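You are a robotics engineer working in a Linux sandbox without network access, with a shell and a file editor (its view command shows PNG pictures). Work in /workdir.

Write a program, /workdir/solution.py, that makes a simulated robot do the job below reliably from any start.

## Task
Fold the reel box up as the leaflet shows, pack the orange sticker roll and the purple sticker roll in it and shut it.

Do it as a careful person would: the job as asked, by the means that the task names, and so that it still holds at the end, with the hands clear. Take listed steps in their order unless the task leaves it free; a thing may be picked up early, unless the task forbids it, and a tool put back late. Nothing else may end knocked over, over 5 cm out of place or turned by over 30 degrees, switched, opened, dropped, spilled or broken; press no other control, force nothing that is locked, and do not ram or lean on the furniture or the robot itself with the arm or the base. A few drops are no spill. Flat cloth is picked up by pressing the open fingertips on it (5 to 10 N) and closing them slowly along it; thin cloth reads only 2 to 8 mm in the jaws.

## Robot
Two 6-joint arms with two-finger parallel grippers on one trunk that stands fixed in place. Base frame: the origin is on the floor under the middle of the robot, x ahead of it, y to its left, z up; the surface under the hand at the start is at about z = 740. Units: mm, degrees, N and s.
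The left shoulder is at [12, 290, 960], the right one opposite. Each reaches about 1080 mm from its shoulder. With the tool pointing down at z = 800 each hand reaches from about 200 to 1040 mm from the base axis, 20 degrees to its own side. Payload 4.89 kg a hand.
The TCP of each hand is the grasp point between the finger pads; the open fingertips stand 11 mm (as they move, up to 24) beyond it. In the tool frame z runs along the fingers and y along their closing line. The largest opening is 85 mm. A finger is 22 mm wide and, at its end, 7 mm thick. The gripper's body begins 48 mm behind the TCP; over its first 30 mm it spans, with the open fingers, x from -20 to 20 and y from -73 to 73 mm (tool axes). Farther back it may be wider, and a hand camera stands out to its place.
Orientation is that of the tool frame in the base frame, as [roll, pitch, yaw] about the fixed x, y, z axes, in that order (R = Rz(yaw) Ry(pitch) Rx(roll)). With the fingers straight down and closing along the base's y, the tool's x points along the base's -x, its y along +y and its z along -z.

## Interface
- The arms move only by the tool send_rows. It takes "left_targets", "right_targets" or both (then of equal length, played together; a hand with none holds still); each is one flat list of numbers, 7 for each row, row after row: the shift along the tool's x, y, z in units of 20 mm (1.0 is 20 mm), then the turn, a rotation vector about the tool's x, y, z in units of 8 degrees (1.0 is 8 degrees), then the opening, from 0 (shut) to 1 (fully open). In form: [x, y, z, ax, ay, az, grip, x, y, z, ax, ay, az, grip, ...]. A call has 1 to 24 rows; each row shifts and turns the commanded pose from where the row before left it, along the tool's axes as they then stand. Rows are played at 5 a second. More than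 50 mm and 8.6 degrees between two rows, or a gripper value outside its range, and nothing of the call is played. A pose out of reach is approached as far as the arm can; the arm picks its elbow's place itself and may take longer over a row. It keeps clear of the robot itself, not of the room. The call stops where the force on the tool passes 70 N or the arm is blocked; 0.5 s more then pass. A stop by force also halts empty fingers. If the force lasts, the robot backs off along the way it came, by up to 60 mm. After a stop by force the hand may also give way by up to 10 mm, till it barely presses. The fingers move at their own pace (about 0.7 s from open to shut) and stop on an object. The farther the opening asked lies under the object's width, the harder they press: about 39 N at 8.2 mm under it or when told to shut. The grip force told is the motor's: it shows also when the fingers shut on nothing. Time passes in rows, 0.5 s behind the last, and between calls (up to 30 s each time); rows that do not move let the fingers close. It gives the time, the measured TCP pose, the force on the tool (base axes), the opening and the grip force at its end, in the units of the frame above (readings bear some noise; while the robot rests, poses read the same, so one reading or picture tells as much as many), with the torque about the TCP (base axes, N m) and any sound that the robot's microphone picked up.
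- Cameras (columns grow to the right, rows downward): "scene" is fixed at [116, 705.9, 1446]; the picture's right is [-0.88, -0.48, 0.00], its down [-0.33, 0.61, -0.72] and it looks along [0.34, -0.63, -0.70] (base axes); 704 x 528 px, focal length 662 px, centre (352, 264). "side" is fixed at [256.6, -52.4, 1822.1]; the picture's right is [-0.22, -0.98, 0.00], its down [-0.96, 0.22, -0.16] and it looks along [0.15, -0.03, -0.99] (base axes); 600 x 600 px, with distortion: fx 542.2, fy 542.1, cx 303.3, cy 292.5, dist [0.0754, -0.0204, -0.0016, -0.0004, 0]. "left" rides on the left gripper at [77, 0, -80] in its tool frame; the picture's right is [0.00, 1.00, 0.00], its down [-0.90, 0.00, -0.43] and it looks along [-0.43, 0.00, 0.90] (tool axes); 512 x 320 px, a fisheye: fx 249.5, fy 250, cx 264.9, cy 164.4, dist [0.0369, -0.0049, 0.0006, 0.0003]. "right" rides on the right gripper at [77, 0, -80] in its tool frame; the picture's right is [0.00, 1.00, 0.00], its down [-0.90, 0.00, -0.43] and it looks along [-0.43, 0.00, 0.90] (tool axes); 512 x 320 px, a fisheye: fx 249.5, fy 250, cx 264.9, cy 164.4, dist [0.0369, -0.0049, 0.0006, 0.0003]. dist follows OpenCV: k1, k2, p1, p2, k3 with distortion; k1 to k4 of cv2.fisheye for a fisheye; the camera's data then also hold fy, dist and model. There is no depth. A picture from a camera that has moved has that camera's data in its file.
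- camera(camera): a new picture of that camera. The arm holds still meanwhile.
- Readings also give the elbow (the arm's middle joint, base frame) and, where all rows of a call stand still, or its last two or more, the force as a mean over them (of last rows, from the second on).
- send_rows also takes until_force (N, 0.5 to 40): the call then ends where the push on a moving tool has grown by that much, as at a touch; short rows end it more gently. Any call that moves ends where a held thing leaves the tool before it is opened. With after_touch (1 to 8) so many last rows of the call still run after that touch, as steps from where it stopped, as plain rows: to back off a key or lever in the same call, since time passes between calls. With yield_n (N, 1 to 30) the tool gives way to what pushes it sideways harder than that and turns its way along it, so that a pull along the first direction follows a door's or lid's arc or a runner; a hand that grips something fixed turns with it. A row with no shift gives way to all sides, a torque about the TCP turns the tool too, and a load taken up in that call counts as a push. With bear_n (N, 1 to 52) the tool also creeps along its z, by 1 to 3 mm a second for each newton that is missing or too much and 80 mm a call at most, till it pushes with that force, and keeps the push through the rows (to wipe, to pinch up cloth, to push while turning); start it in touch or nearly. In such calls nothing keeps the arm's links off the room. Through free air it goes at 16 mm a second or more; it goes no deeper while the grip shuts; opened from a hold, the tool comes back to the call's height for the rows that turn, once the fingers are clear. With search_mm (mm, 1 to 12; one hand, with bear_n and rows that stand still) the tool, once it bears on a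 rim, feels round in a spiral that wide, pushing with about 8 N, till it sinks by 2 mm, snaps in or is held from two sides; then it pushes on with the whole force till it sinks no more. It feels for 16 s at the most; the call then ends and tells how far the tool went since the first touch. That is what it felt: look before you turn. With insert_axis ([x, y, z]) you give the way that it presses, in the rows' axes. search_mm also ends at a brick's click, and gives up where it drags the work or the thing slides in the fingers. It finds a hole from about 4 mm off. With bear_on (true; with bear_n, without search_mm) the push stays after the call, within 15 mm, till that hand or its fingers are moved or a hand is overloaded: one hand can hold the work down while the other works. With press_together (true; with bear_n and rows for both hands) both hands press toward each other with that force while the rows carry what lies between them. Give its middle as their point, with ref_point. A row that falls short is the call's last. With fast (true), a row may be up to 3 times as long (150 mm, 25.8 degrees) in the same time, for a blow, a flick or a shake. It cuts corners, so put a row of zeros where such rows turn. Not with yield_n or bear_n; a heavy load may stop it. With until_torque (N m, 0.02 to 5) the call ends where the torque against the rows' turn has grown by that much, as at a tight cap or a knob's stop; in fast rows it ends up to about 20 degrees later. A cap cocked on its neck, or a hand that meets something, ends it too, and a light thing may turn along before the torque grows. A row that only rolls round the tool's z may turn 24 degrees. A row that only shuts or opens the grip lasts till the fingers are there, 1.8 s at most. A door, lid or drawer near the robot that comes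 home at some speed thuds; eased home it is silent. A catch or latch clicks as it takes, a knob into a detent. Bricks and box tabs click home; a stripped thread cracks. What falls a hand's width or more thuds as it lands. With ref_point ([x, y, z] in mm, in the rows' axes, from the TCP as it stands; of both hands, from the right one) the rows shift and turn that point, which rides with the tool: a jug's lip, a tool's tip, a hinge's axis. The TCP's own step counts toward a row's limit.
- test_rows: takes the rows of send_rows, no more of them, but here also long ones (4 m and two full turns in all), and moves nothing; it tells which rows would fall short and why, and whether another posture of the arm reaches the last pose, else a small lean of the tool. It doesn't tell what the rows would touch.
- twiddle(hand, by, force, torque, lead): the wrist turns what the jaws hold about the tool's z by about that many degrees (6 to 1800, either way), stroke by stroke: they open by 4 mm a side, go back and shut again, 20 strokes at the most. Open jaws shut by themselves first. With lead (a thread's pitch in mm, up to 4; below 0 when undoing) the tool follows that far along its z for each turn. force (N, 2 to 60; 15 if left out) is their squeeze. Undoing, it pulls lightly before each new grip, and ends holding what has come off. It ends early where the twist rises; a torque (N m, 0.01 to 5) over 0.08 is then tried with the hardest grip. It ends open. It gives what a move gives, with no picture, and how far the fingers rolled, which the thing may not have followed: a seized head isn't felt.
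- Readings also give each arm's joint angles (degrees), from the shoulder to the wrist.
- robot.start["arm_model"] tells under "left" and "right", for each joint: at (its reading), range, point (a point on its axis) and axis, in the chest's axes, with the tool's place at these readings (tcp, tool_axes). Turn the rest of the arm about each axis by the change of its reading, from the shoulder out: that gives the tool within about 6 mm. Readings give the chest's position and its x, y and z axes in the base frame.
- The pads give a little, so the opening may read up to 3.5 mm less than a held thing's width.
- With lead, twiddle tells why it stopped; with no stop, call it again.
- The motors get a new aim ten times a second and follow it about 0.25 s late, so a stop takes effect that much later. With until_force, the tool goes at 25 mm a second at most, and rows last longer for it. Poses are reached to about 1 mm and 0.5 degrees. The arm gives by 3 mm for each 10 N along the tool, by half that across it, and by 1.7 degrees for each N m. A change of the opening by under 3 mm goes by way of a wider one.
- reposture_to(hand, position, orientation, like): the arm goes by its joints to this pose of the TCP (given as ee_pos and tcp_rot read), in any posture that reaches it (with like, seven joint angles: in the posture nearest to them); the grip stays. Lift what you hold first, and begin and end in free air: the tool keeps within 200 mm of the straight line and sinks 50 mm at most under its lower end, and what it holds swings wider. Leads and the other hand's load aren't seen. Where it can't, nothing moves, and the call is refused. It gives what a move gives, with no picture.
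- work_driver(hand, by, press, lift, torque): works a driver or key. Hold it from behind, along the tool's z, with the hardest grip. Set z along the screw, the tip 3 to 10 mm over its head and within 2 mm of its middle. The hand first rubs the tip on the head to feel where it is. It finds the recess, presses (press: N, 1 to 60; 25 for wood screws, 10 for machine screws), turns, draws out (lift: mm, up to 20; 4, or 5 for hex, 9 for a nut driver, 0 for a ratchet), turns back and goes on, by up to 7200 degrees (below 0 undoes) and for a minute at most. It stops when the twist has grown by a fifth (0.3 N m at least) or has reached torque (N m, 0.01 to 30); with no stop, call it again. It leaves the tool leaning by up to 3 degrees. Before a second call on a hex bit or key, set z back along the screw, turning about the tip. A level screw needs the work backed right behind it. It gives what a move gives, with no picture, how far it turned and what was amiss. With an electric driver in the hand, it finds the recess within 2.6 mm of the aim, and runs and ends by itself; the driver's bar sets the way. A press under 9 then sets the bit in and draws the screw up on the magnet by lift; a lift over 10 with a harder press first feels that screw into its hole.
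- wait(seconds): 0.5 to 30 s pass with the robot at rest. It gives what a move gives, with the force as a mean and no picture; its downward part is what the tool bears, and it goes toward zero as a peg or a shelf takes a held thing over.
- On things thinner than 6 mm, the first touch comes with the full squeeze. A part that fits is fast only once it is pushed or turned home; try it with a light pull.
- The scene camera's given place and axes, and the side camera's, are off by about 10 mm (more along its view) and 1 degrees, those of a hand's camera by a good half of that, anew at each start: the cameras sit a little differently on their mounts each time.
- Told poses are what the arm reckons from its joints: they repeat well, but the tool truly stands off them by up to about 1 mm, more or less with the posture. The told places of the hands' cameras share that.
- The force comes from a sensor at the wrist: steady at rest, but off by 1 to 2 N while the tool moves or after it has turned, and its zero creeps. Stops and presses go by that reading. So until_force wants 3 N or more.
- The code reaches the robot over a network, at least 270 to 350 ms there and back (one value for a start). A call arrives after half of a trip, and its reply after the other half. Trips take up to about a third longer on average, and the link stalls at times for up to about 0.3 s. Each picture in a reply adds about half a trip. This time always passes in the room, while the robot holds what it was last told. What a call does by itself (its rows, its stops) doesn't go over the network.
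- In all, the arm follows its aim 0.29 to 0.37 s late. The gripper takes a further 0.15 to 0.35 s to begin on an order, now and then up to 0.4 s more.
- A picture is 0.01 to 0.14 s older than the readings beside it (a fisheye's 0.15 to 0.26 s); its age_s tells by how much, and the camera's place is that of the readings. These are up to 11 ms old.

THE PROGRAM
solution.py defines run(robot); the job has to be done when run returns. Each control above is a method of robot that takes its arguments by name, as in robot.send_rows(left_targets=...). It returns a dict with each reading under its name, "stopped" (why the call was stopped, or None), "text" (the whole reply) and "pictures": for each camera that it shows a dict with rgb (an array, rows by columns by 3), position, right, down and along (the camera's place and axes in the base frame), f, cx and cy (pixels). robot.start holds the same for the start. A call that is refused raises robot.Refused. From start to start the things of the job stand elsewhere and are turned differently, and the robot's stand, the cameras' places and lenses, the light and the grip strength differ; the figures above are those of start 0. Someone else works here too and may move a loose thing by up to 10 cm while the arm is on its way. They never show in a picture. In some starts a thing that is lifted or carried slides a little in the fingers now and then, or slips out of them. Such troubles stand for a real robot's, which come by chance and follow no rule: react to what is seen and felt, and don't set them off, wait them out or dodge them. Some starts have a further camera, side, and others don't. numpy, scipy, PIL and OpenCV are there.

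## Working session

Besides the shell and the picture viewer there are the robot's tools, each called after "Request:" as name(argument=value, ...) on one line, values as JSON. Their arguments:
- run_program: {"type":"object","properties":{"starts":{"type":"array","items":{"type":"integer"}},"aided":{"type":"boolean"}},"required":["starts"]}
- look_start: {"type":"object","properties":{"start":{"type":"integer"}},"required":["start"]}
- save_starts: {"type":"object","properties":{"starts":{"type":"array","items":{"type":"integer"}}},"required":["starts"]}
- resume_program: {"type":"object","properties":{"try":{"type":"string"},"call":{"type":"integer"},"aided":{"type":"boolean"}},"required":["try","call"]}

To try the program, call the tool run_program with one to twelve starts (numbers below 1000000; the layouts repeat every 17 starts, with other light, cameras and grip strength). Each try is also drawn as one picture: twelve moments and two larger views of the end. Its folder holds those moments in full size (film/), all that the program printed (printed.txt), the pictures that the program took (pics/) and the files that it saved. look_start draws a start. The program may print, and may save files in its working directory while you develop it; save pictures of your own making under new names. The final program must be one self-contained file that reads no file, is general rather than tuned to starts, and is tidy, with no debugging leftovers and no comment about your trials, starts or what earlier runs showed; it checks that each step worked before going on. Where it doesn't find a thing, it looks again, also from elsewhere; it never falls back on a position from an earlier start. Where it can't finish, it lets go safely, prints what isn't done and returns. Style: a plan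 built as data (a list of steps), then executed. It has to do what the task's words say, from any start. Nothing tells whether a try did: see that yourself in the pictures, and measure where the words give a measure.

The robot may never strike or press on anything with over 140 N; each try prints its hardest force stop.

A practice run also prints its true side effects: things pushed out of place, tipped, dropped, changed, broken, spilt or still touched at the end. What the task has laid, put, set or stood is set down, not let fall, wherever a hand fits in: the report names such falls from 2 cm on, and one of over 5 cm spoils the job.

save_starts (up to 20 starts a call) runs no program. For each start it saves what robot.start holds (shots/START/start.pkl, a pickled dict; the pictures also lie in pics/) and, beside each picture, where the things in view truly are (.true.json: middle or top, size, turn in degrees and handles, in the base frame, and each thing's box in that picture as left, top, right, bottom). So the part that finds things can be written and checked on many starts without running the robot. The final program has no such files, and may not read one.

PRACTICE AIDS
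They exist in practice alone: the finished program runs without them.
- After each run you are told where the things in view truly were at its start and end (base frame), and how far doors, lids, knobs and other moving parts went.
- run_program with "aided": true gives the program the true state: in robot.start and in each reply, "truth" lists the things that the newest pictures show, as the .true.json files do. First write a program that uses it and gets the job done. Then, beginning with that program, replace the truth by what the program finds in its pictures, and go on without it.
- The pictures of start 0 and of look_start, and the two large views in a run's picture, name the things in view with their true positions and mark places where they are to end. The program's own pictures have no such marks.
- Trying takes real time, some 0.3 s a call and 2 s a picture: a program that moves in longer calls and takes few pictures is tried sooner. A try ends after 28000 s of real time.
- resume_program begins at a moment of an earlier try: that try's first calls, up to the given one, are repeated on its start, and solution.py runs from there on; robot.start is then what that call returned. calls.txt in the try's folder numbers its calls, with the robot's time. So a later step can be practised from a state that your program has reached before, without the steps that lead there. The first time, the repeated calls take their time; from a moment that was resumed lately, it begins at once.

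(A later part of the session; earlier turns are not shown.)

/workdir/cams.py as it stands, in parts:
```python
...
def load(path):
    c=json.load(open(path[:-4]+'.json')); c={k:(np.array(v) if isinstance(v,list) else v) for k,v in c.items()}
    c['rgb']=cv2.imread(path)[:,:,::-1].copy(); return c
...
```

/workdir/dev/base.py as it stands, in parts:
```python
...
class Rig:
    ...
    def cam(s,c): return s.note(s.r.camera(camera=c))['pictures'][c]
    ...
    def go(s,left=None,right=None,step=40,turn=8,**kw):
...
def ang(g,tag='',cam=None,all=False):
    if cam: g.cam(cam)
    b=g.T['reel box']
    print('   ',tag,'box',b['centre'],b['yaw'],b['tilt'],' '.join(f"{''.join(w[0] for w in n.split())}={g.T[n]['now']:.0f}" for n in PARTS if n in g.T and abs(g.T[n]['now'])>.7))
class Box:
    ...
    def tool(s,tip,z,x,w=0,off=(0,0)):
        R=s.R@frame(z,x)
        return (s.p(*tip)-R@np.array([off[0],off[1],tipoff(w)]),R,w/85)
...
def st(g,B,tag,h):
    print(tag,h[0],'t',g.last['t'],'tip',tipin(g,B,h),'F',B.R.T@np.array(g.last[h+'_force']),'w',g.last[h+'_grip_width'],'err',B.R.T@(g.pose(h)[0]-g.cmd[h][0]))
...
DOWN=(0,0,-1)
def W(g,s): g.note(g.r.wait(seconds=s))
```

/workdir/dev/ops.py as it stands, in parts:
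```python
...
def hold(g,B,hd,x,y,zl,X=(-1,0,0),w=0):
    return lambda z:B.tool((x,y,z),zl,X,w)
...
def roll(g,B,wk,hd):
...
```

```bash
cd /workdir; ls; cat mk.sh; cat dev/base.py; cat dev/ops.py; cat dev/e3.py; ls runs
```

```text
__pycache__
cams.py
dev
geo.py
mk.sh
mont.py
pics
rect.py
runs
shots
solution.py
start0
#!/bin/bash
# mk.sh [-r rundir] files...
if [ "$1" = -r ]; then f=$(find runs/$2* -name state.json|head -1); echo "RESUME=$(cat $f)" > solution.py; shift 2; else echo "RESUME=None" > solution.py; fi
cat dev/base.py "$@" >> solution.py; python3 -m py_compile solution.py
import numpy as np, json, pickle
from scipy.spatial.transform import Rotation as Rot
np.set_printoptions(precision=1, suppress=True, linewidth=160)
def unit(v):
    v=np.asarray(v,float); return v/np.linalg.norm(v)
def rot(axis,deg): return Rot.from_rotvec(unit(axis)*np.radians(deg)).as_matrix()
def frame(z,x):
    z=unit(z); x=np.asarray(x,float); x=unit(x-z*(x@z)); return np.column_stack([x,np.cross(z,x),z])
class Rig:
    def __init__(s,robot):
        s.r=robot; s.last=robot.start; s.cmd={}; s.grip={}; s.T={}; s.n=0
        for h in ('left','right'):
            s.sync(h); s.grip[h]=min(1,max(0,round(s.last[h+'_grip_width']/85,2)))
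        s.note(robot.start); s.log=[]
        if RESUME:
            e=min(RESUME,key=lambda e:abs(e['t']-s.last['t']))
            if abs(e['t']-s.last['t'])<1.5 and s.last['t']>0: s.cmd={h:(np.array(p),np.array(R)) for h,(p,R) in e['cmd'].items()}; s.grip=e['grip']; print('resumed',e['t'])
    def pose(s,h):
        return np.array(s.last[h+'_ee_pos'],float), Rot.from_euler('xyz',s.last[h+'_tcp_rot'],degrees=True).as_matrix()
    def sync(s,h): s.cmd[h]=s.pose(h)
    def note(s,r):
        for k,v in r.items():
            if k not in ('pictures',): s.last={**s.last,k:v}
        t=r.get('truth')
        if t:
            if isinstance(t,dict): t=t.get('things',t)
            for a in t:
                s.T[a['name'].replace('reel box ','')]=a
        return r
    def cam(s,c): return s.note(s.r.camera(camera=c))['pictures'][c]
    def rows(s,h,pts):
        p,R=s.cmd[h]; out=[]
        for q,Q,g in pts:
            out+=list(R.T@(q-p)/20)+list(Rot.from_matrix(R.T@Q).as_rotvec(degrees=True)/8)+[g]
            p,R=q,Q
        return [float(a) for a in out]
    def expand(s,paths,step,turn):
        hs=list(paths); n=max(len(paths[h]) for h in hs); out={h:[] for h in hs}
        cur={h:(*s.cmd[h],s.grip[h]) for h in hs}
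        for i in range(n):
            nxt={}; m=1
            for h in hs:
                w=paths[h][min(i,len(paths[h])-1)]
                p=cur[h][0] if w[0] is None else np.array(w[0],float); R=cur[h][1] if len(w)<2 or w[1] is None else w[1]
                g=cur[h][2] if len(w)<3 or w[2] is None else w[2]
                nxt[h]=(p,R,g)
                m=max(m,int(np.ceil(np.linalg.norm(p-cur[h][0])/step-1e-6)),int(np.ceil(np.degrees(Rot.from_matrix(cur[h][1].T@R).magnitude())/turn-1e-6)))
            for h in hs:
                rv=Rot.from_matrix(cur[h][1].T@nxt[h][1]).as_rotvec()
                for k in range(1,m+1):
                    out[h].append((cur[h][0]+(nxt[h][0]-cur[h][0])*k/m,cur[h][1]@Rot.from_rotvec(rv*k/m).as_matrix(),nxt[h][2]))
            cur=nxt
        return out
    def go(s,left=None,right=None,step=40,turn=8,**kw):
        paths={h:p for h,p in (('left',left),('right',right)) if p is not None}
        pts=s.expand(paths,step,turn); n=len(next(iter(pts.values())))
        for i in range(0,n,24):
            r=s.note(s.r.send_rows(**{h+'_targets':s.rows(h,p[i:i+24]) for h,p in pts.items()},**kw))
            for h,p in pts.items():
                e=p[i:i+24][-1]; s.cmd[h]=e[:2]; s.grip[h]=e[2]
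                if r['stopped'] or 'bear_n' in kw: s.sync(h)
            s.log.append(dict(t=s.last['t'],cmd={h:(p.tolist(),R.tolist()) for h,(p,R) in s.cmd.items()},grip=dict(s.grip))); json.dump(s.log,open('state.json','w'))
            if r['stopped']:
                print('  STOP',r['stopped']); break
        return r
    def show(s,tag=''):
        l=s.last
        print(tag,'t',l['t'],*[f"| {h[0]} {np.array(l[h+'_ee_pos'])} err {s.pose(h)[0]-s.cmd[h][0]} F {np.array(l[h+'_force'])} w {l[h+'_grip_width']}" for h in ('left','right')])
def tipoff(w): return 11+np.sqrt(57.5**2-(37-(85.4-w)/2)**2)-44
PARTS=['left side','right side','left front ear','right front ear','left back ear','right back ear','front wall','wall top','inner wall','back wall','lid','left lid wing','right lid wing','lid flap']
def ang(g,tag='',cam=None,all=False):
    if cam: g.cam(cam)
    b=g.T['reel box']
    print('   ',tag,'box',b['centre'],b['yaw'],b['tilt'],' '.join(f"{''.join(w[0] for w in n.split())}={g.T[n]['now']:.0f}" for n in PARTS if n in g.T and abs(g.T[n]['now'])>.7))
class Box:
    def __init__(s,x,y,yaw,z=740): s.o=np.array([x,y,z],float); s.R=rot([0,0,1],yaw)
    def p(s,*a): return s.o+s.R@np.array(a,float).ravel()
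    def inv(s,p): return s.R.T@(np.array(p)-s.o)
    def tool(s,tip,z,x,w=0,off=(0,0)):
        R=s.R@frame(z,x)
        return (s.p(*tip)-R@np.array([off[0],off[1],tipoff(w)]),R,w/85)
def tipin(g,B,h):
    p,R=g.pose(h); return B.inv(p+R[:,2]*tipoff(g.last[h+'_grip_width']))
def st(g,B,tag,h):
    print(tag,h[0],'t',g.last['t'],'tip',tipin(g,B,h),'F',B.R.T@np.array(g.last[h+'_force']),'w',g.last[h+'_grip_width'],'err',B.R.T@(g.pose(h)[0]-g.cmd[h][0]))
CAMR=np.array([[0,1,0],[-.9031,0,-.4294],[-.4294,0,.9031]]).T
def lookpose(cam,along,down):
    R=frame(along,np.cross(down,along))@CAMR.T
    return np.array(cam)-R@np.array([77,0,-80.]),R
def cs(a): return np.cos(np.radians(a)),np.sin(np.radians(a))
DOWN=(0,0,-1)
def W(g,s): g.note(g.r.wait(seconds=s))
def force(g,B,h): return B.R.T@np.array(g.last[h+'_force'])
def relocate(g,B):
    b=g.T['reel box']; B.o[:2]=b['centre'][:2]
    P={'lid':(0,201),'lid flap':(0,294.5),'inner wall':(0,-157.7),'front wall':(0,-103.3),'back wall':(0,103.1)}
    a=[]
    for n in ('front wall','back wall','right side','left side'):
        if n in g.T and 'pivot' in g.T[n]: pass
    yaw=np.degrees(np.arctan2(B.R[1,0],B.R[0,0]))
    if abs(yaw-b['yaw'])>.6: B.R=rot([0,0,1],b['yaw'])
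def pushpath(a0,a1,r,hw=11,L=48):
    pts=[]
    for a in np.linspace(a0,a1,int(abs(a1-a0)/10)+2):
        c,s=cs(a)
        pts.append(((L*c if a<90 else r*c)+1.5*s+hw,1.5+r*s-1.5*c))
    return pts
def lift(g,B,wk,T,out,L,N=16,a_end=48):
    """T(u,z): tool pose with the fingertip u out from the crease"""
    f0=force(g,B,wk)@out; u=L+11-3; z=-1
    for k in range(4):
        g.go(**{wk:[T(u,z)]},step=5); f=force(g,B,wk)@out-f0; st(g,B,f'in {u:.1f} {f:.1f}',wk)
        if f>N-2.5: break
        u-=(N-f)/2.5
    pen=L+11-u; pts=[]
    for a in np.arange(8,a_end+1,8):
        c,s=cs(a); pts.append((L*c+1.5*s+11-pen*np.interp(a,[0,20,60],[1,1,.3]),1.5+L*s-1.5*c-np.interp(a,[0,30,60],[1,2.5,4])))
    g.go(**{wk:[T(*p) for p in pts]}); st(g,B,'up',wk); ang(g)
    return force(g,B,wk)@out-f0
def hold(g,B,hd,x,y,zl,X=(-1,0,0),w=0):
    return lambda z:B.tool((x,y,z),zl,X,w)
def side(g,B,s,wk,hd):
    H=hold(g,B,hd,-40*s,0,[.2*s,-.45 if hd=='left' else .45,-1]); X=(-1,0,0)
    T=lambda u,z:B.tool((s*(74.1+u),0,z),DOWN,X)
    g.go(**{hd:[H(120),H(15)],wk:[T(66,120),T(66,15)]})
    g.cam(wk)
    g.go(**{hd:[H(-10)],wk:[T(66,-1)]},step=6); st(g,B,'hold',hd)
    for k in range(3):
        if lift(g,B,wk,T,np.array([s,0,0]),48)>3: break
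        g.go(**{wk:[T(66,40),T(66,-1)]})
    g.go(**{wk:[T(*p) for p in pushpath(60,140,42)]}); st(g,B,'over',wk); ang(g)
    for a in (148,154,160,166,172):
        g.go(**{wk:[T(*pushpath(a,a,42)[0])]}); st(g,B,'over',wk); ang(g)
        if g.T[('right' if s>0 else 'left')+' side']['now']>146: break
    W(g,10); ang(g)
    g.go(**{wk:[T(*p) for p in pushpath(140,70,42)[::2]]+[T(40,120)]}); ang(g,'rel')
    g.go(**{hd:[H(120)]}); relocate(g,B)
def ear(g,B,s,e,wk,end=160,r=40,zt=25):
    T=lambda u,v,z:B.tool((s*(74.1+2+u),e*(75.7+v),z),DOWN,(-1,0,0))
    def c(a):
        c_,s_=cs(a); return (-r*s_+1.5*c_+11*np.clip(c_*3,-1,1),r*c_+1.5*s_+12)
    g.go(**{wk:[T(50,r,90),T(50,r,zt)]})
    g.go(**{wk:[T(*c(a),zt) for a in np.linspace(-30,end,16)]}); st(g,B,'ear',wk); ang(g)
    W(g,3)
    g.go(**{wk:[T(*c(a),zt) for a in np.linspace(end,end-60,4)]+[T(*c(end-60),100)]}); ang(g,'rel')
def front(g,B,wk,hd):
    H=hold(g,B,hd,0,30,(0,-.4,-1),(0,1,0))
    T=lambda u,z:B.tool((0,-79.2-u,z),DOWN,(0,-1,0))
    g.go(**{hd:[H(120),H(15)],wk:[T(116,120),T(116,15)]})
    g.cam(wk)
    g.go(**{hd:[H(-10)],wk:[T(116,-1)]},step=6); st(g,B,'hold',hd)
    lift(g,B,wk,T,np.array([0,-1,0]),100.3,N=10,a_end=40)
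    g.go(**{wk:[T(97*cs(a)[0]+12.5,97*cs(a)[1]-np.interp(a,[40,100],[2,10])) for a in (50,60,70,80,90,100)]}); st(g,B,'over',wk); ang(g)
    for a in (30,45,60):
        g.go(**{wk:[T(-53*cs(a)[1]+11.5,48+53*cs(a)[0]-10)]}); st(g,B,'over',wk); ang(g)
    W(g,5); g.cam(hd)
    g.go(**{wk:[T(0,85),T(60,80),T(100,70)]}); ang(g,'rel')
def roll(g,B,wk,hd):
    def P(psi,lam,r=30):
        c,s=cs(psi); c2,s2=cs(psi/2)
        cp=np.array([-79.2+6.9*s2+r*s-1.5*c,49.5+6.9*c2+r*c+1.5*s])
        cl,sl=cs(lam); ey=np.array([cl,sl])
        A=cp-ey*np.interp(psi+lam,[60,100],[12,0])
        w=38 if psi<100 else (A[0]+80.7)/cl
        m=A-ey*w/2
        return B.tool((0,m[0],m[1]),(0,sl,-cl),(-1,0,0),w)
    p=P(0,20)
    sh=lambda y,z:(p[0]+B.R@[0,y,z],p[1],p[2])
    g.go(**{wk:[sh(-80,20),sh(-80,-20)]}); g.cam(wk)
    g.go(**{wk:[sh(-50,-15),sh(-25,-3),p]},step=10); st(g,B,'0',wk); ang(g)
    for psi,lam in ((20,20),(40,20),(60,20),(75,20),(90,20),(100,20),(110,17),(120,13),(130,9),(140,5),(150,0),(160,0),(170,0)):
        g.go(**{wk:[P(psi,lam)]},step=5); ang(g,f'{psi} {force(g,B,wk)} {g.last[wk+"_grip_width"]}')
        if psi in (90,140): g.cam(wk); g.cam(hd)
    r=g.go(**{wk:[B.tool((0,-75.7,20),DOWN,(-1,0,0),4)]*5}); st(g,B,'pinch',wk); ang(g); print([l for l in r['text'].split('\n') if 'left_' not in l and 'right_' not in l and 'chest' not in l])
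    W(g,2)
    g.go(**{wk:[B.tool((0,-75.7,20),DOWN,(-1,0,0),30)]*3+[B.tool((0,-75.7,100),DOWN,(-1,0,0),30)]}); ang(g,'rel',wk)

def nudge(g,B,s,wk):
    T=lambda u,z:B.tool((s*(74.1+1.5+11+u),0,z),DOWN,(-1,0,0))
    g.go(**{wk:[T(25,90),T(25,35)]}); g.go(**{wk:[T(-2,35)]},step=10); st(g,B,'nudge',wk); ang(g)
    g.go(**{wk:[T(15,35),T(15,100)]}); ang(g)
def run(robot):
    g=Rig(robot); B=Box(437.36,63.66,8.79)
    side(g,B,1,'right','left')
    g.go(right=[B.tool((50,-150,150),DOWN,(-1,0,0))],left=[B.tool((0,50,150),DOWN,(-1,0,0))])
    side(g,B,-1,'right','left')
    H=hold(g,B,'left',0,150,(0,-.2,-1),(0,1,0),85)
    g.go(left=[H(120),H(10)]); g.go(left=[H(-7)],step=6); g.cam('right')
    ear(g,B,-1,-1,'right'); ear(g,B,1,-1,'right')
    g.go(left=[H(120)]); relocate(g,B)
    H=hold(g,B,'right',0,-150,(0,.2,-1),(0,-1,0),85)
    g.go(right=[H(120),H(10)]); g.go(right=[H(-7)],step=6); g.cam('left')
    g.go(left=[B.tool((0,150,120),DOWN,(-1,0,0))])
    ear(g,B,-1,1,'left'); ear(g,B,1,1,'left')
    nudge(g,B,1,'left'); nudge(g,B,-1,'left')
    g.go(right=[H(120)]); ang(g,'end','scene');relocate(g,B)
    g.go(left=[B.tool((0,100,150),DOWN,(-1,0,0))],right=[B.tool((0,-200,150),DOWN,(0,-1,0))])
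    front(g,B,'right','left')
    roll(g,B,'right','left')
002_start7
003_start7
004_start7
005_start7
006_start7
007_start7
008_start7
009_start7
010_start7
011_start7
012_start7
```

```bash
cd /workdir; cat runs/012_start7/calls.txt | cut -c1-150 | head -120; cat runs/012_start7/printed.txt | cut -c1-250 | tail -40
```

```text
1 4.0 s send_rows
2 4.4 s camera
3 6.6 s send_rows
4 8.1 s send_rows
5 9.3 s send_rows
6 11.7 s send_rows
7 14.7 s send_rows
8 15.9 s send_rows
9 17.1 s send_rows
10 18.3 s send_rows
11 29.3 s wait
12 32.0 s send_rows
13 33.8 s send_rows
14 35.9 s send_rows
15 38.9 s send_rows
16 39.3 s camera
17 41.5 s send_rows
18 42.9 s send_rows
19 44.3 s send_rows
20 45.5 s send_rows
21 47.7 s send_rows
22 50.7 s send_rows
23 52.0 s send_rows
24 53.2 s send_rows
25 54.5 s send_rows
26 65.4 s wait
27 68.2 s send_rows
28 70.0 s send_rows
29 74.1 s send_rows
30 75.7 s send_rows
31 76.2 s camera
32 78.7 s send_rows
33 82.8 s send_rows
34 86.8 s wait
35 89.2 s send_rows
36 91.5 s send_rows
37 95.7 s send_rows
38 99.6 s wait
39 101.8 s send_rows
40 103.5 s send_rows
41 107.5 s send_rows
42 109.1 s send_rows
43 109.5 s camera
44 113.0 s send_rows
45 115.4 s send_rows
46 119.5 s send_rows
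47 123.4 s wait
48 125.7 s send_rows
49 128.1 s send_rows
50 132.2 s send_rows
51 136.3 s wait
52 138.6 s send_rows
53 141.4 s send_rows
54 143.0 s send_rows
55 145.5 s send_rows
56 148.1 s send_rows
57 149.8 s send_rows
58 151.4 s send_rows
59 153.2 s send_rows
60 153.6 s camera
61 155.7 s send_rows
62 160.6 s send_rows
63 161.0 s camera
64 163.2 s send_rows
65 164.6 s send_rows
66 166.6 s send_rows
67 169.7 s send_rows
68 170.9 s send_rows
69 172.2 s send_rows
70 173.3 s send_rows
71 179.3 s wait
72 179.7 s camera
73 182.0 s send_rows
74 185.7 s send_rows
75 186.0 s camera
76 189.2 s send_rows
77 190.8 s send_rows
78 192.4 s send_rows
79 194.2 s send_rows
80 195.7 s send_rows
81 197.1 s send_rows
82 197.5 s camera
83 198.0 s camera
84 200.2 s send_rows
85 202.0 s send_rows
86 203.8 s send_rows
87 205.7 s send_rows
88 207.4 s send_rows
89 207.8 s camera
90 208.3 s camera
91 210.3 s send_rows
92 212.1 s send_rows
93 213.9 s send_rows
94 215.9 s send_rows
95 218.8 s wait
96 221.2 s send_rows
97 221.5 s camera
    rel box [440.0, 64.0, 742.0] 9.0 0 ls=84 rs=85 lfe=91 rfe=89 lbe=90 rbe=89
nudge l t 143.0 tip [85.3  0.8 34.3] F [ 2.4  0.9 -0.4] w 0.0 err [ 0.6  0.9 -0.7]
     box [440.0, 64.0, 742.0] 9.0 0 ls=84 rs=92 lfe=91 rfe=89 lbe=90 rbe=89
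     box [440.0, 64.0, 742.0] 9.0 0 ls=84 rs=92 lfe=91 rfe=89 lbe=90 rbe=89
nudge l t 149.8 tip [-85.5   0.2  33.4] F [-3.   0.1  0.1] w 0.0 err [-0.9  0.3 -1.6]
     box [440.0, 64.0, 742.0] 9.0 0 ls=92 rs=92 lfe=91 rfe=89 lbe=90 rbe=89
     box [440.0, 64.0, 742.0] 9.0 0 ls=91 rs=92 lfe=91 rfe=89 lbe=90 rbe=89
    end box [440.0, 64.0, 742.0] 9.0 0 ls=91 rs=92 lfe=91 rfe=89 lbe=90 rbe=89
hold l t 163.2 tip [-0.3 30.   5.8] F [-7.4  0.2 45.5] w 0.0 err [-0.3  0.3 15.7]
in 108.3 8.2 r t 164.6 tip [  -0.4 -190.8   -0.1] F [-1.8 -5.6  5. ] w 0.0 err [-0.4 -3.2  0.9]
up r t 166.6 tip [  -0.4 -167.7   61.1] F [-0.2 -1.7  2.1] w 0.0 err [-0.4 -1.7 -0.7]
     box [440.0, 64.0, 741.0] 9.0 0 ls=91 rs=92 lfe=91 rfe=89 lbe=90 rbe=89 fw=25 wt=15 iw=13
over r t 169.7 tip [ -0.2 -74.8  85.1] F [0.4 2.6 0.5] w 0.0 err [-0.2  0.  -0.4]
     box [440.0, 64.0, 741.0] 9.0 0 ls=91 rs=92 lfe=91 rfe=89 lbe=90 rbe=89 fw=7 wt=6 iw=-2
over r t 170.9 tip [  0.1 -64.4  83. ] F [0.2 1.6 0.9] w 0.0 err [ 0.  -0.3 -0.9]
     box [440.0, 64.0, 741.0] 9.0 0 ls=91 rs=92 lfe=91 rfe=89 lbe=90 rbe=89 fw=7 wt=6 iw=-2
over r t 172.2 tip [ -0.1 -53.3  74.8] F [-0.3  2.7  0.7] w 0.0 err [-0.1 -0.1 -0.7]
     box [440.0, 64.0, 741.0] 9.0 0 ls=91 rs=92 lfe=91 rfe=89 lbe=90 rbe=89 fw=7 wt=6 iw=-2
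over r t 173.3 tip [  0.4 -45.2  63.8] F [0.2 2.  1. ] w 0.0 err [ 0.4 -0.5 -0.7]
     box [440.0, 64.0, 741.0] 8.0 0 ls=91 rs=92 lfe=91 rfe=89 lbe=90 rbe=89 fw=7 wt=6 iw=-2
    rel box [441.0, 64.0, 741.0] 8.0 0 ls=91 rs=92 lfe=91 rfe=89 lbe=90 rbe=89 fw=7 wt=6 iw=-2
0 r t 189.2 tip [   0.2 -109.7   74.8] F [0.3 0.6 0.1] w 38.2 err [ 0.2  0.2 -1.1]
     box [441.0, 64.0, 741.0] 8.0 0 ls=91 rs=92 lfe=91 rfe=89 lbe=90 rbe=89 fw=7 wt=6 iw=-2
    20 [-0.2 -0.2  0. ] 38.2 box [441.0, 64.0, 741.0] 8.0 0 ls=91 rs=92 lfe=91 rfe=89 lbe=90 rbe=89 fw=7 wt=6 iw=-2
    40 [-0.4 -0.2  0.1] 38.2 box [441.0, 64.0, 741.0] 8.0 0 ls=91 rs=92 lfe=91 rfe=89 lbe=90 rbe=89 fw=7 wt=6 iw=-2
    60 [-0.1 -0.2  0. ] 38.2 box [441.0, 64.0, 741.0] 8.0 0 ls=91 rs=92 lfe=91 rfe=89 lbe=90 rbe=89 fw=7 wt=6 iw=-2
    75 [0.5 0.8 0.6] 38.2 box [441.0, 64.0, 741.0] 8.0 0 ls=91 rs=92 lfe=91 rfe=89 lbe=90 rbe=89 fw=7 wt=6 iw=-2
    90 [ 0.2  0.7 -0.4] 38.2 box [441.0, 64.0, 741.0] 8.0 0 ls=91 rs=92 lfe=91 rfe=89 lbe=90 rbe=89 fw=7 wt=6 iw=-2
    100 [0.4 0.4 1.2] 38.9 box [441.0, 64.0, 741.0] 8.0 0 ls=91 rs=92 lfe=91 rfe=89 lbe=90 rbe=89 fw=7 wt=6 iw=-2
    110 [ 0.2  1.4 -0.3] 37.4 box [441.0, 64.0, 741.0] 8.0 0 ls=91 rs=92 lfe=91 rfe=89 lbe=90 rbe=89 fw=7 wt=6 iw=-2
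    120 [ 0.2  0.7 -0.4] 35.6 box [441.0, 64.0, 741.0] 8.0 0 ls=91 rs=92 lfe=91 rfe=89 lbe=90 rbe=89 fw=7 wt=6 iw=-2
    130 [0.2 0.2 0. ] 32.8 box [441.0, 64.0, 741.0] 8.0 0 ls=91 rs=92 lfe=91 rfe=89 lbe=90 rbe=89 fw=7 wt=6 iw=-2
    140 [-0.1  0.4 -0.4] 28.8 box [441.0, 64.0, 741.0] 8.0 0 ls=91 rs=92 lfe=91 rfe=89 lbe=90 rbe=89 fw=7 wt=6 iw=-2
    150 [0.4 0.9 0.5] 24.8 box [441.0, 64.0, 741.0] 8.0 0 ls=91 rs=92 lfe=91 rfe=89 lbe=90 rbe=89 fw=7 wt=6 iw=-2
    160 [0.6 1.1 0.3] 19.4 box [441.0, 64.0, 741.0] 8.0 0 ls=91 rs=92 lfe=91 rfe=89 lbe=90 rbe=89 fw=7 wt=6 iw=-2
    170 [0.5 1.7 0.5] 14.8 box [441.0, 64.0, 741.0] 8.0 0 ls=91 rs=92 lfe=91 rfe=89 lbe=90 rbe=89 fw=7 wt=6 iw=-2
pinch r t 215.9 tip [  0.5 -75.2  19.1] F [-0.4  1.   0.6] w 3.2 err [ 0.5  0.5 -0.9]
     box [441.0, 64.0, 741.0] 8.0 0 ls=91 rs=92 lfe=91 rfe=89 lbe=90 rbe=89 fw=7 wt=6 iw=-2
['t: 215.9', "right joints allow a turn about the tool's z of: [150.0, -190.0]"]
    rel box [442.0, 64.0, 741.0] 8.0 0 ls=91 rs=92 lfe=91 rfe=89 lbe=90 rbe=89 fw=7 wt=6 iw=-1
```

View /workdir/start0/pics/000_scene.png

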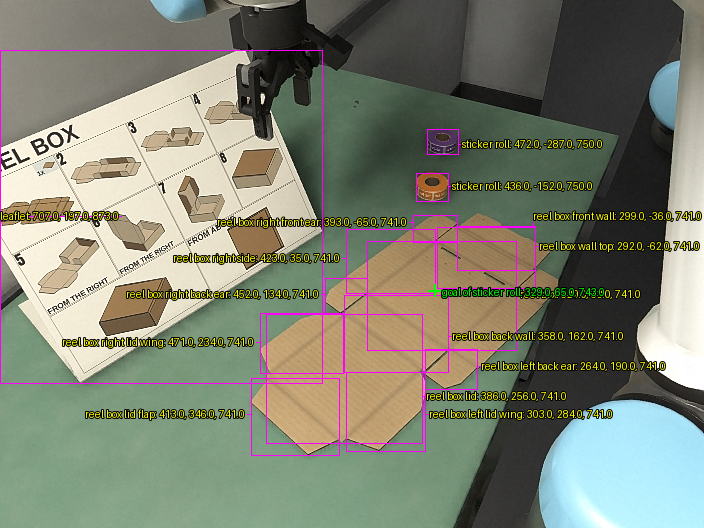

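```bash
cd /workdir; ls runs/012_start7 runs/012_start7/pics runs/012_start7/film; ls pics | head -50; python3 -c "
import json
d=json.load(open('shots/7/pics/000_scene.true.json')) if False else None
" ; ls shots/7 shots/7/pics
```

```text
runs/012_start7:
calls.txt
film
film.png
pics
printed.txt
solution.py
state.json

runs/012_start7/film:
00_0s.png
01_17s.png
02_36s.png
03_53s.png
04_74s.png
05_96s.png
06_108s.png
07_132s.png
08_150s.png
09_172s.png
10_192s.png
11_222s.png

runs/012_start7/pics:
000_left.json
000_left.png
000_right.json
000_right.png
000_scene.json
000_scene.png
000_side.json
000_side.png
002_right.json
002_right.png
021_right.json
021_right.png
041_right.json
041_right.png
058_left.json
058_left.png
080_scene.json
080_scene.png
083_right.json
083_right.png
094_left.json
094_left.png
098_right.json
098_right.png
106_right.json
106_right.png
107_left.json
107_left.png
114_right.json
114_right.png
115_left.json
115_left.png
123_right.json
123_right.png
shots/7:
pics
start.pkl

shots/7/pics:
000_left.json
000_left.png
000_left.true.json
000_right.json
000_right.png
000_right.true.json
000_scene.json
000_scene.png
000_scene.true.json
000_side.json
000_side.png
000_side.true.json
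```

View /workdir/runs/012_start7/pics/080_scene.png

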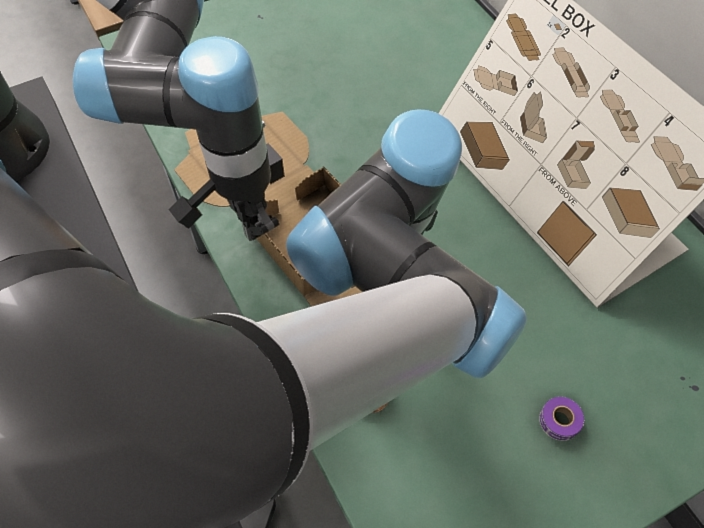

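```bash
cd /workdir; python3 -c "
import json
d=json.load(open('shots/7/pics/000_side.true.json'))
if isinstance(d,dict):
    print({k:(v if k!='things' else '') for k,v in d.items()}); d=d.get('things',d)
for a in d: print(json.dumps(a)[:700])
"; cat cams.py; cat rect.py; cat geo.py
```

```text
{'time_s': 0.0, 'things': ''}
{"name": "reel box", "centre": [437.0, 64.0, 741.0], "size": [148.0, 158.0, 3.0], "yaw": 9.0, "tilt": 0, "foot_top_z": [740.0, 743.0], "box": [180, 297, 302, 416]}
{"name": "sticker roll", "centre": [389.0, -202.0, 750.0], "size": [54.0, 51.0, 20.0], "yaw": 72.0, "tilt": 0, "foot_top_z": [740.0, 760.0], "box": [348, 253, 379, 285]}
{"name": "reel box inside", "top": [437.0, 65.0, 743.0], "size": [121.0, 121.0], "yaw": 9.0}
{"name": "sticker roll", "centre": [595.0, -358.0, 750.0], "size": [54.0, 51.0, 20.0], "yaw": 42.0, "tilt": 0, "foot_top_z": [740.0, 760.0], "box": [325, 129, 354, 159]}
{"name": "reel box right side", "centre": [534.0, 79.0, 741.0], "moves": "turns", "axis": [0.15, -0.99, 0.0], "pivot": [511.0, 75.0, 741.0], "now": -0.0, "shut_open": [90.0, 0.0], "box": [159, 283, 233, 366]}
{"name": "reel box right back ear", "centre": [519.0, 180.0, 741.0], "handles": [[511.0, 200.0, 741.0]], "moves": "turns", "axis": [0.99, 0.15, 0.0], "pivot": [523.0, 153.0, 741.0], "now": 0.0, "shut_open": [90.0, 0.0], "box": [145, 351, 180, 390]}
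{"name": "reel box right front ear", "centre": [550.0, -25.0, 741.0], "handles": [[550.0, -48.0, 741.0]], "moves": "turns", "axis": [-0.99, -0.15, 0.0], "pivot": [547.0, 4.0, 741.0], "now": -0.0, "shut_open": [90.0, 0.0], "box": [214, 262, 251, 297]}
{"name": "reel box back wall", "centre": [422.0, 166.0, 741.0], "moves": "turns", "axis": [0.99, 0.15, 0.0], "pivot": [425.0, 142.0, 741.0], "now": -0.0, "shut_open": [90.0, 0.0], "box": [162, 368, 249, 440]}
{"name": "reel box front wall", "centre": [453.0, -39.0, 741.0], "moves": "turns", "axis": [-0.99, -0.15, 0.0], "pivot": [450.0, -15.0, 741.0], "now": -0.0, "shut_open": [90.0, 0.0], "box": [235, 276, 318, 343]}
{"name": "reel box right lid wing", "centre": [493.0, 279.0, 741.0], "handles": [[505.0, 292.0, 741.0]], "moves": "turns", "axis": [0.15, -0.99, 0.0], "pivot": [475.0, 273.0, 741.0], "now": 0.0, "shut_open": [90.0, 0.0], "box": [114, 392, 163, 445]}
{"name": "reel box wall top", "centre": [457.0, -66.0, 741.0], "moves": "turns", "axis": [-0.99, -0.15, 0.0], "pivot": [457.0, -62.0, 741.0], "now": -0.0, "shut_open": [90.0, 0.0], "box": [252, 275, 318, 320]}
{"name": "reel box inner wall", "centre": [461.0, -92.0, 741.0], "handles": [[464.0, -108.0, 741.0]], "moves": "turns", "axis": [-0.99, -0.15, 0.0], "pivot": [458.0, -69.0, 741.0], "now": 0.0, "shut_open": [90.0, 0.0], "box": [254, 257, 331, 318]}
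{"name": "reel box left side", "centre": [340.0, 49.0, 741.0], "moves": "turns", "axis": [-0.15, 0.99, 0.0], "pivot": [364.0, 52.0, 741.0], "now": -0.0, "shut_open": [90.0, 0.0], "box": [249, 345, 323, 430]}
{"name": "reel box lid", "centre": [407.0, 262.0, 741.0], "moves": "turns", "axis": [0.99, 0.15, 0.0], "pivot": [418.0, 189.0, 741.0], "now": 0.0, "shut_open": [90.0, 0.0], "box": [122, 391, 230, 513]}
{"name": "leaflet", "centre": [830.0, -30.0, 873.0], "size": [420.0, 193.0, 265.0], "yaw": -86.0, "tilt": 0, "foot_top_z": [740.0, 1005.0], "box": [-10, -3, 242, 272]}
{"name": "reel box left back ear", "centre": [325.0, 150.0, 741.0], "handles": [[331.0, 172.0, 741.0]], "moves": "turns", "axis": [0.99, 0.15, 0.0], "pivot": [328.0, 123.0, 741.0], "now": 0.0, "shut_open": [90.0, 0.0], "box": [232, 416, 271, 453]}
import json,numpy as np,cv2
def load(path):
    c=json.load(open(path[:-4]+'.json')); c={k:(np.array(v) if isinstance(v,list) else v) for k,v in c.items()}
    c['rgb']=cv2.imread(path)[:,:,::-1].copy(); return c
def project(c,P):
    d=np.asarray(P,float)-c['position']; x=d@c['right'];y=d@c['down'];z=d@c['along']
    m=c.get('model'); fy=c.get('fy',c['f'])
    if m=='fisheye':
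        r=np.hypot(x,y)+1e-9; th=np.arctan2(r,z); k=c['dist']; t2=th*th
        s=th*(1+t2*(k[0]+t2*(k[1]+t2*(k[2]+t2*k[3]))))/r; u,v=x*s,y*s
    else:
        u,v=x/z,y/z
        if m=='radial':
            k=c['dist'];r2=u*u+v*v;s=1+r2*(k[0]+r2*(k[1]+r2*k[4]))
            u,v=u*s+2*k[2]*u*v+k[3]*(r2+2*u*u),v*s+k[2]*(r2+2*v*v)+2*k[3]*u*v
    return np.stack([c['f']*u+c['cx'],fy*v+c['cy']],-1)
from cams import *
a=np.radians(8.79);R=np.array([[np.cos(a),-np.sin(a)],[np.sin(a),np.cos(a)]])
def rect(path,y0,y1,S=4):
    c=load(path)
    Y,X=np.meshgrid(np.arange(y0,y1,1/S),np.arange(-135,135,1/S))
    P=np.stack([X,Y],-1)@R.T+[437.36,63.66]
    P=np.concatenate([P,np.full(X.shape+(1,),742.8)],-1)
    uv=project(c,P).astype(np.float32)
    im=cv2.remap(c['rgb'],uv[...,0],uv[...,1],cv2.INTER_CUBIC)[:,:,::-1].copy()
    for y in range(-200,340,20):
        cv2.line(im,(int((y-y0)*S),0),(int((y-y0)*S),12),(0,0,0)); cv2.putText(im,str(y),(int((y-y0)*S)-12,25),0,.4,(0,0,0))
        for x in range(-120,121,20): cv2.drawMarker(im,(int((y-y0)*S),int((x+135)*S)),(255,0,0),0,5)
    for x in range(-120,121,20): cv2.putText(im,str(x),(0,int((x+135)*S)+4),0,.4,(0,0,0))
    return im
cv2.imwrite('/tmp/a.png',np.hstack([rect('runs/002_start7/pics/009_left.png',-200,-20,3.5),rect('runs/002_start7/pics/004_left.png',50,330,3.5)]))
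import json,glob,numpy as np
from collections import defaultdict
np.set_printoptions(precision=2,suppress=True)
D=[]
for i in range(17):
    T={}
    for f in glob.glob(f'shots/{i}/pics/*.true.json'):
        for t in json.load(open(f))['things']:
            if t['name'].startswith('reel'):
                n=t['name'][9:] or 'base'
                for k in ('centre','pivot'):
                    if k in t: T[n,k]=np.array(t[k][:2])
                if n=='base': yaw=t['yaw']
    D.append([T,np.radians(yaw),T['base','centre'].copy()])
for it in range(10):
    M=defaultdict(list)
    for T,a,c in D:
        R=np.array([[np.cos(a),-np.sin(a)],[np.sin(a),np.cos(a)]])
        for k,v in T.items(): M[k].append(R.T@(v-c))
    M={k:np.mean(v,0) for k,v in M.items()}
    o=M['base','centre']; M={k:v-o for k,v in M.items()}
    for d in D:
        T=d[0]; A=np.array([M[k] for k in T]);Bv=np.array(list(T.values()))
        a0=A-A.mean(0);b0=Bv-Bv.mean(0)
        a=np.arctan2((a0[:,0]*b0[:,1]-a0[:,1]*b0[:,0]).sum(),(a0*b0).sum())
        R=np.array([[np.cos(a),-np.sin(a)],[np.sin(a),np.cos(a)]])
        d[1]=a;d[2]=Bv.mean(0)-R@A.mean(0)
for k in sorted(M): print(k,M[k])
for i,d in enumerate(D): print(i,d[2],np.degrees(d[1]).round(2))
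```

```bash
cd /workdir; cat > dev/e4.py <<'EOF'
def front(g,B,wk,hd):
    H=hold(g,B,hd,0,30,(0,-.4,-1),(0,1,0))
    T=lambda u,z:B.tool((0,-79.2-u,z),DOWN,(0,-1,0))
    g.go(**{hd:[H(120),H(15)],wk:[T(116,120),T(116,15)]})
    g.cam(wk)
    g.go(**{hd:[H(-10)],wk:[T(116,-1)]},step=6); st(g,B,'hold',hd)
    g.go(**{wk:[T(107.3,-1)]},step=5); st(g,B,'in',wk)
    for grp in ([(107,8),(104,18),(99,29)],[(91,39),(81,48),(70,55)],[(56,60),(42,63)],[(28,65),(14,66)],[(0,66),(-10,62)],[(-20,55)],[(-24,48)]):
        g.go(**{wk:[T(*p) for p in grp]}); st(g,B,'up',wk); ang(g)
    W(g,5); g.cam(hd)
    g.go(**{wk:[T(0,70),T(30,70),T(70,70)]}); ang(g,'rel')
def run(robot):
    g=Rig(robot); B=Box(440,64,8.79); g.cam('scene')
    front(g,B,'right','left')
    roll(g,B,'right','left')
EOF
./mk.sh -r 012 dev/ops.py dev/e4.py
```

```text
(no output)
```

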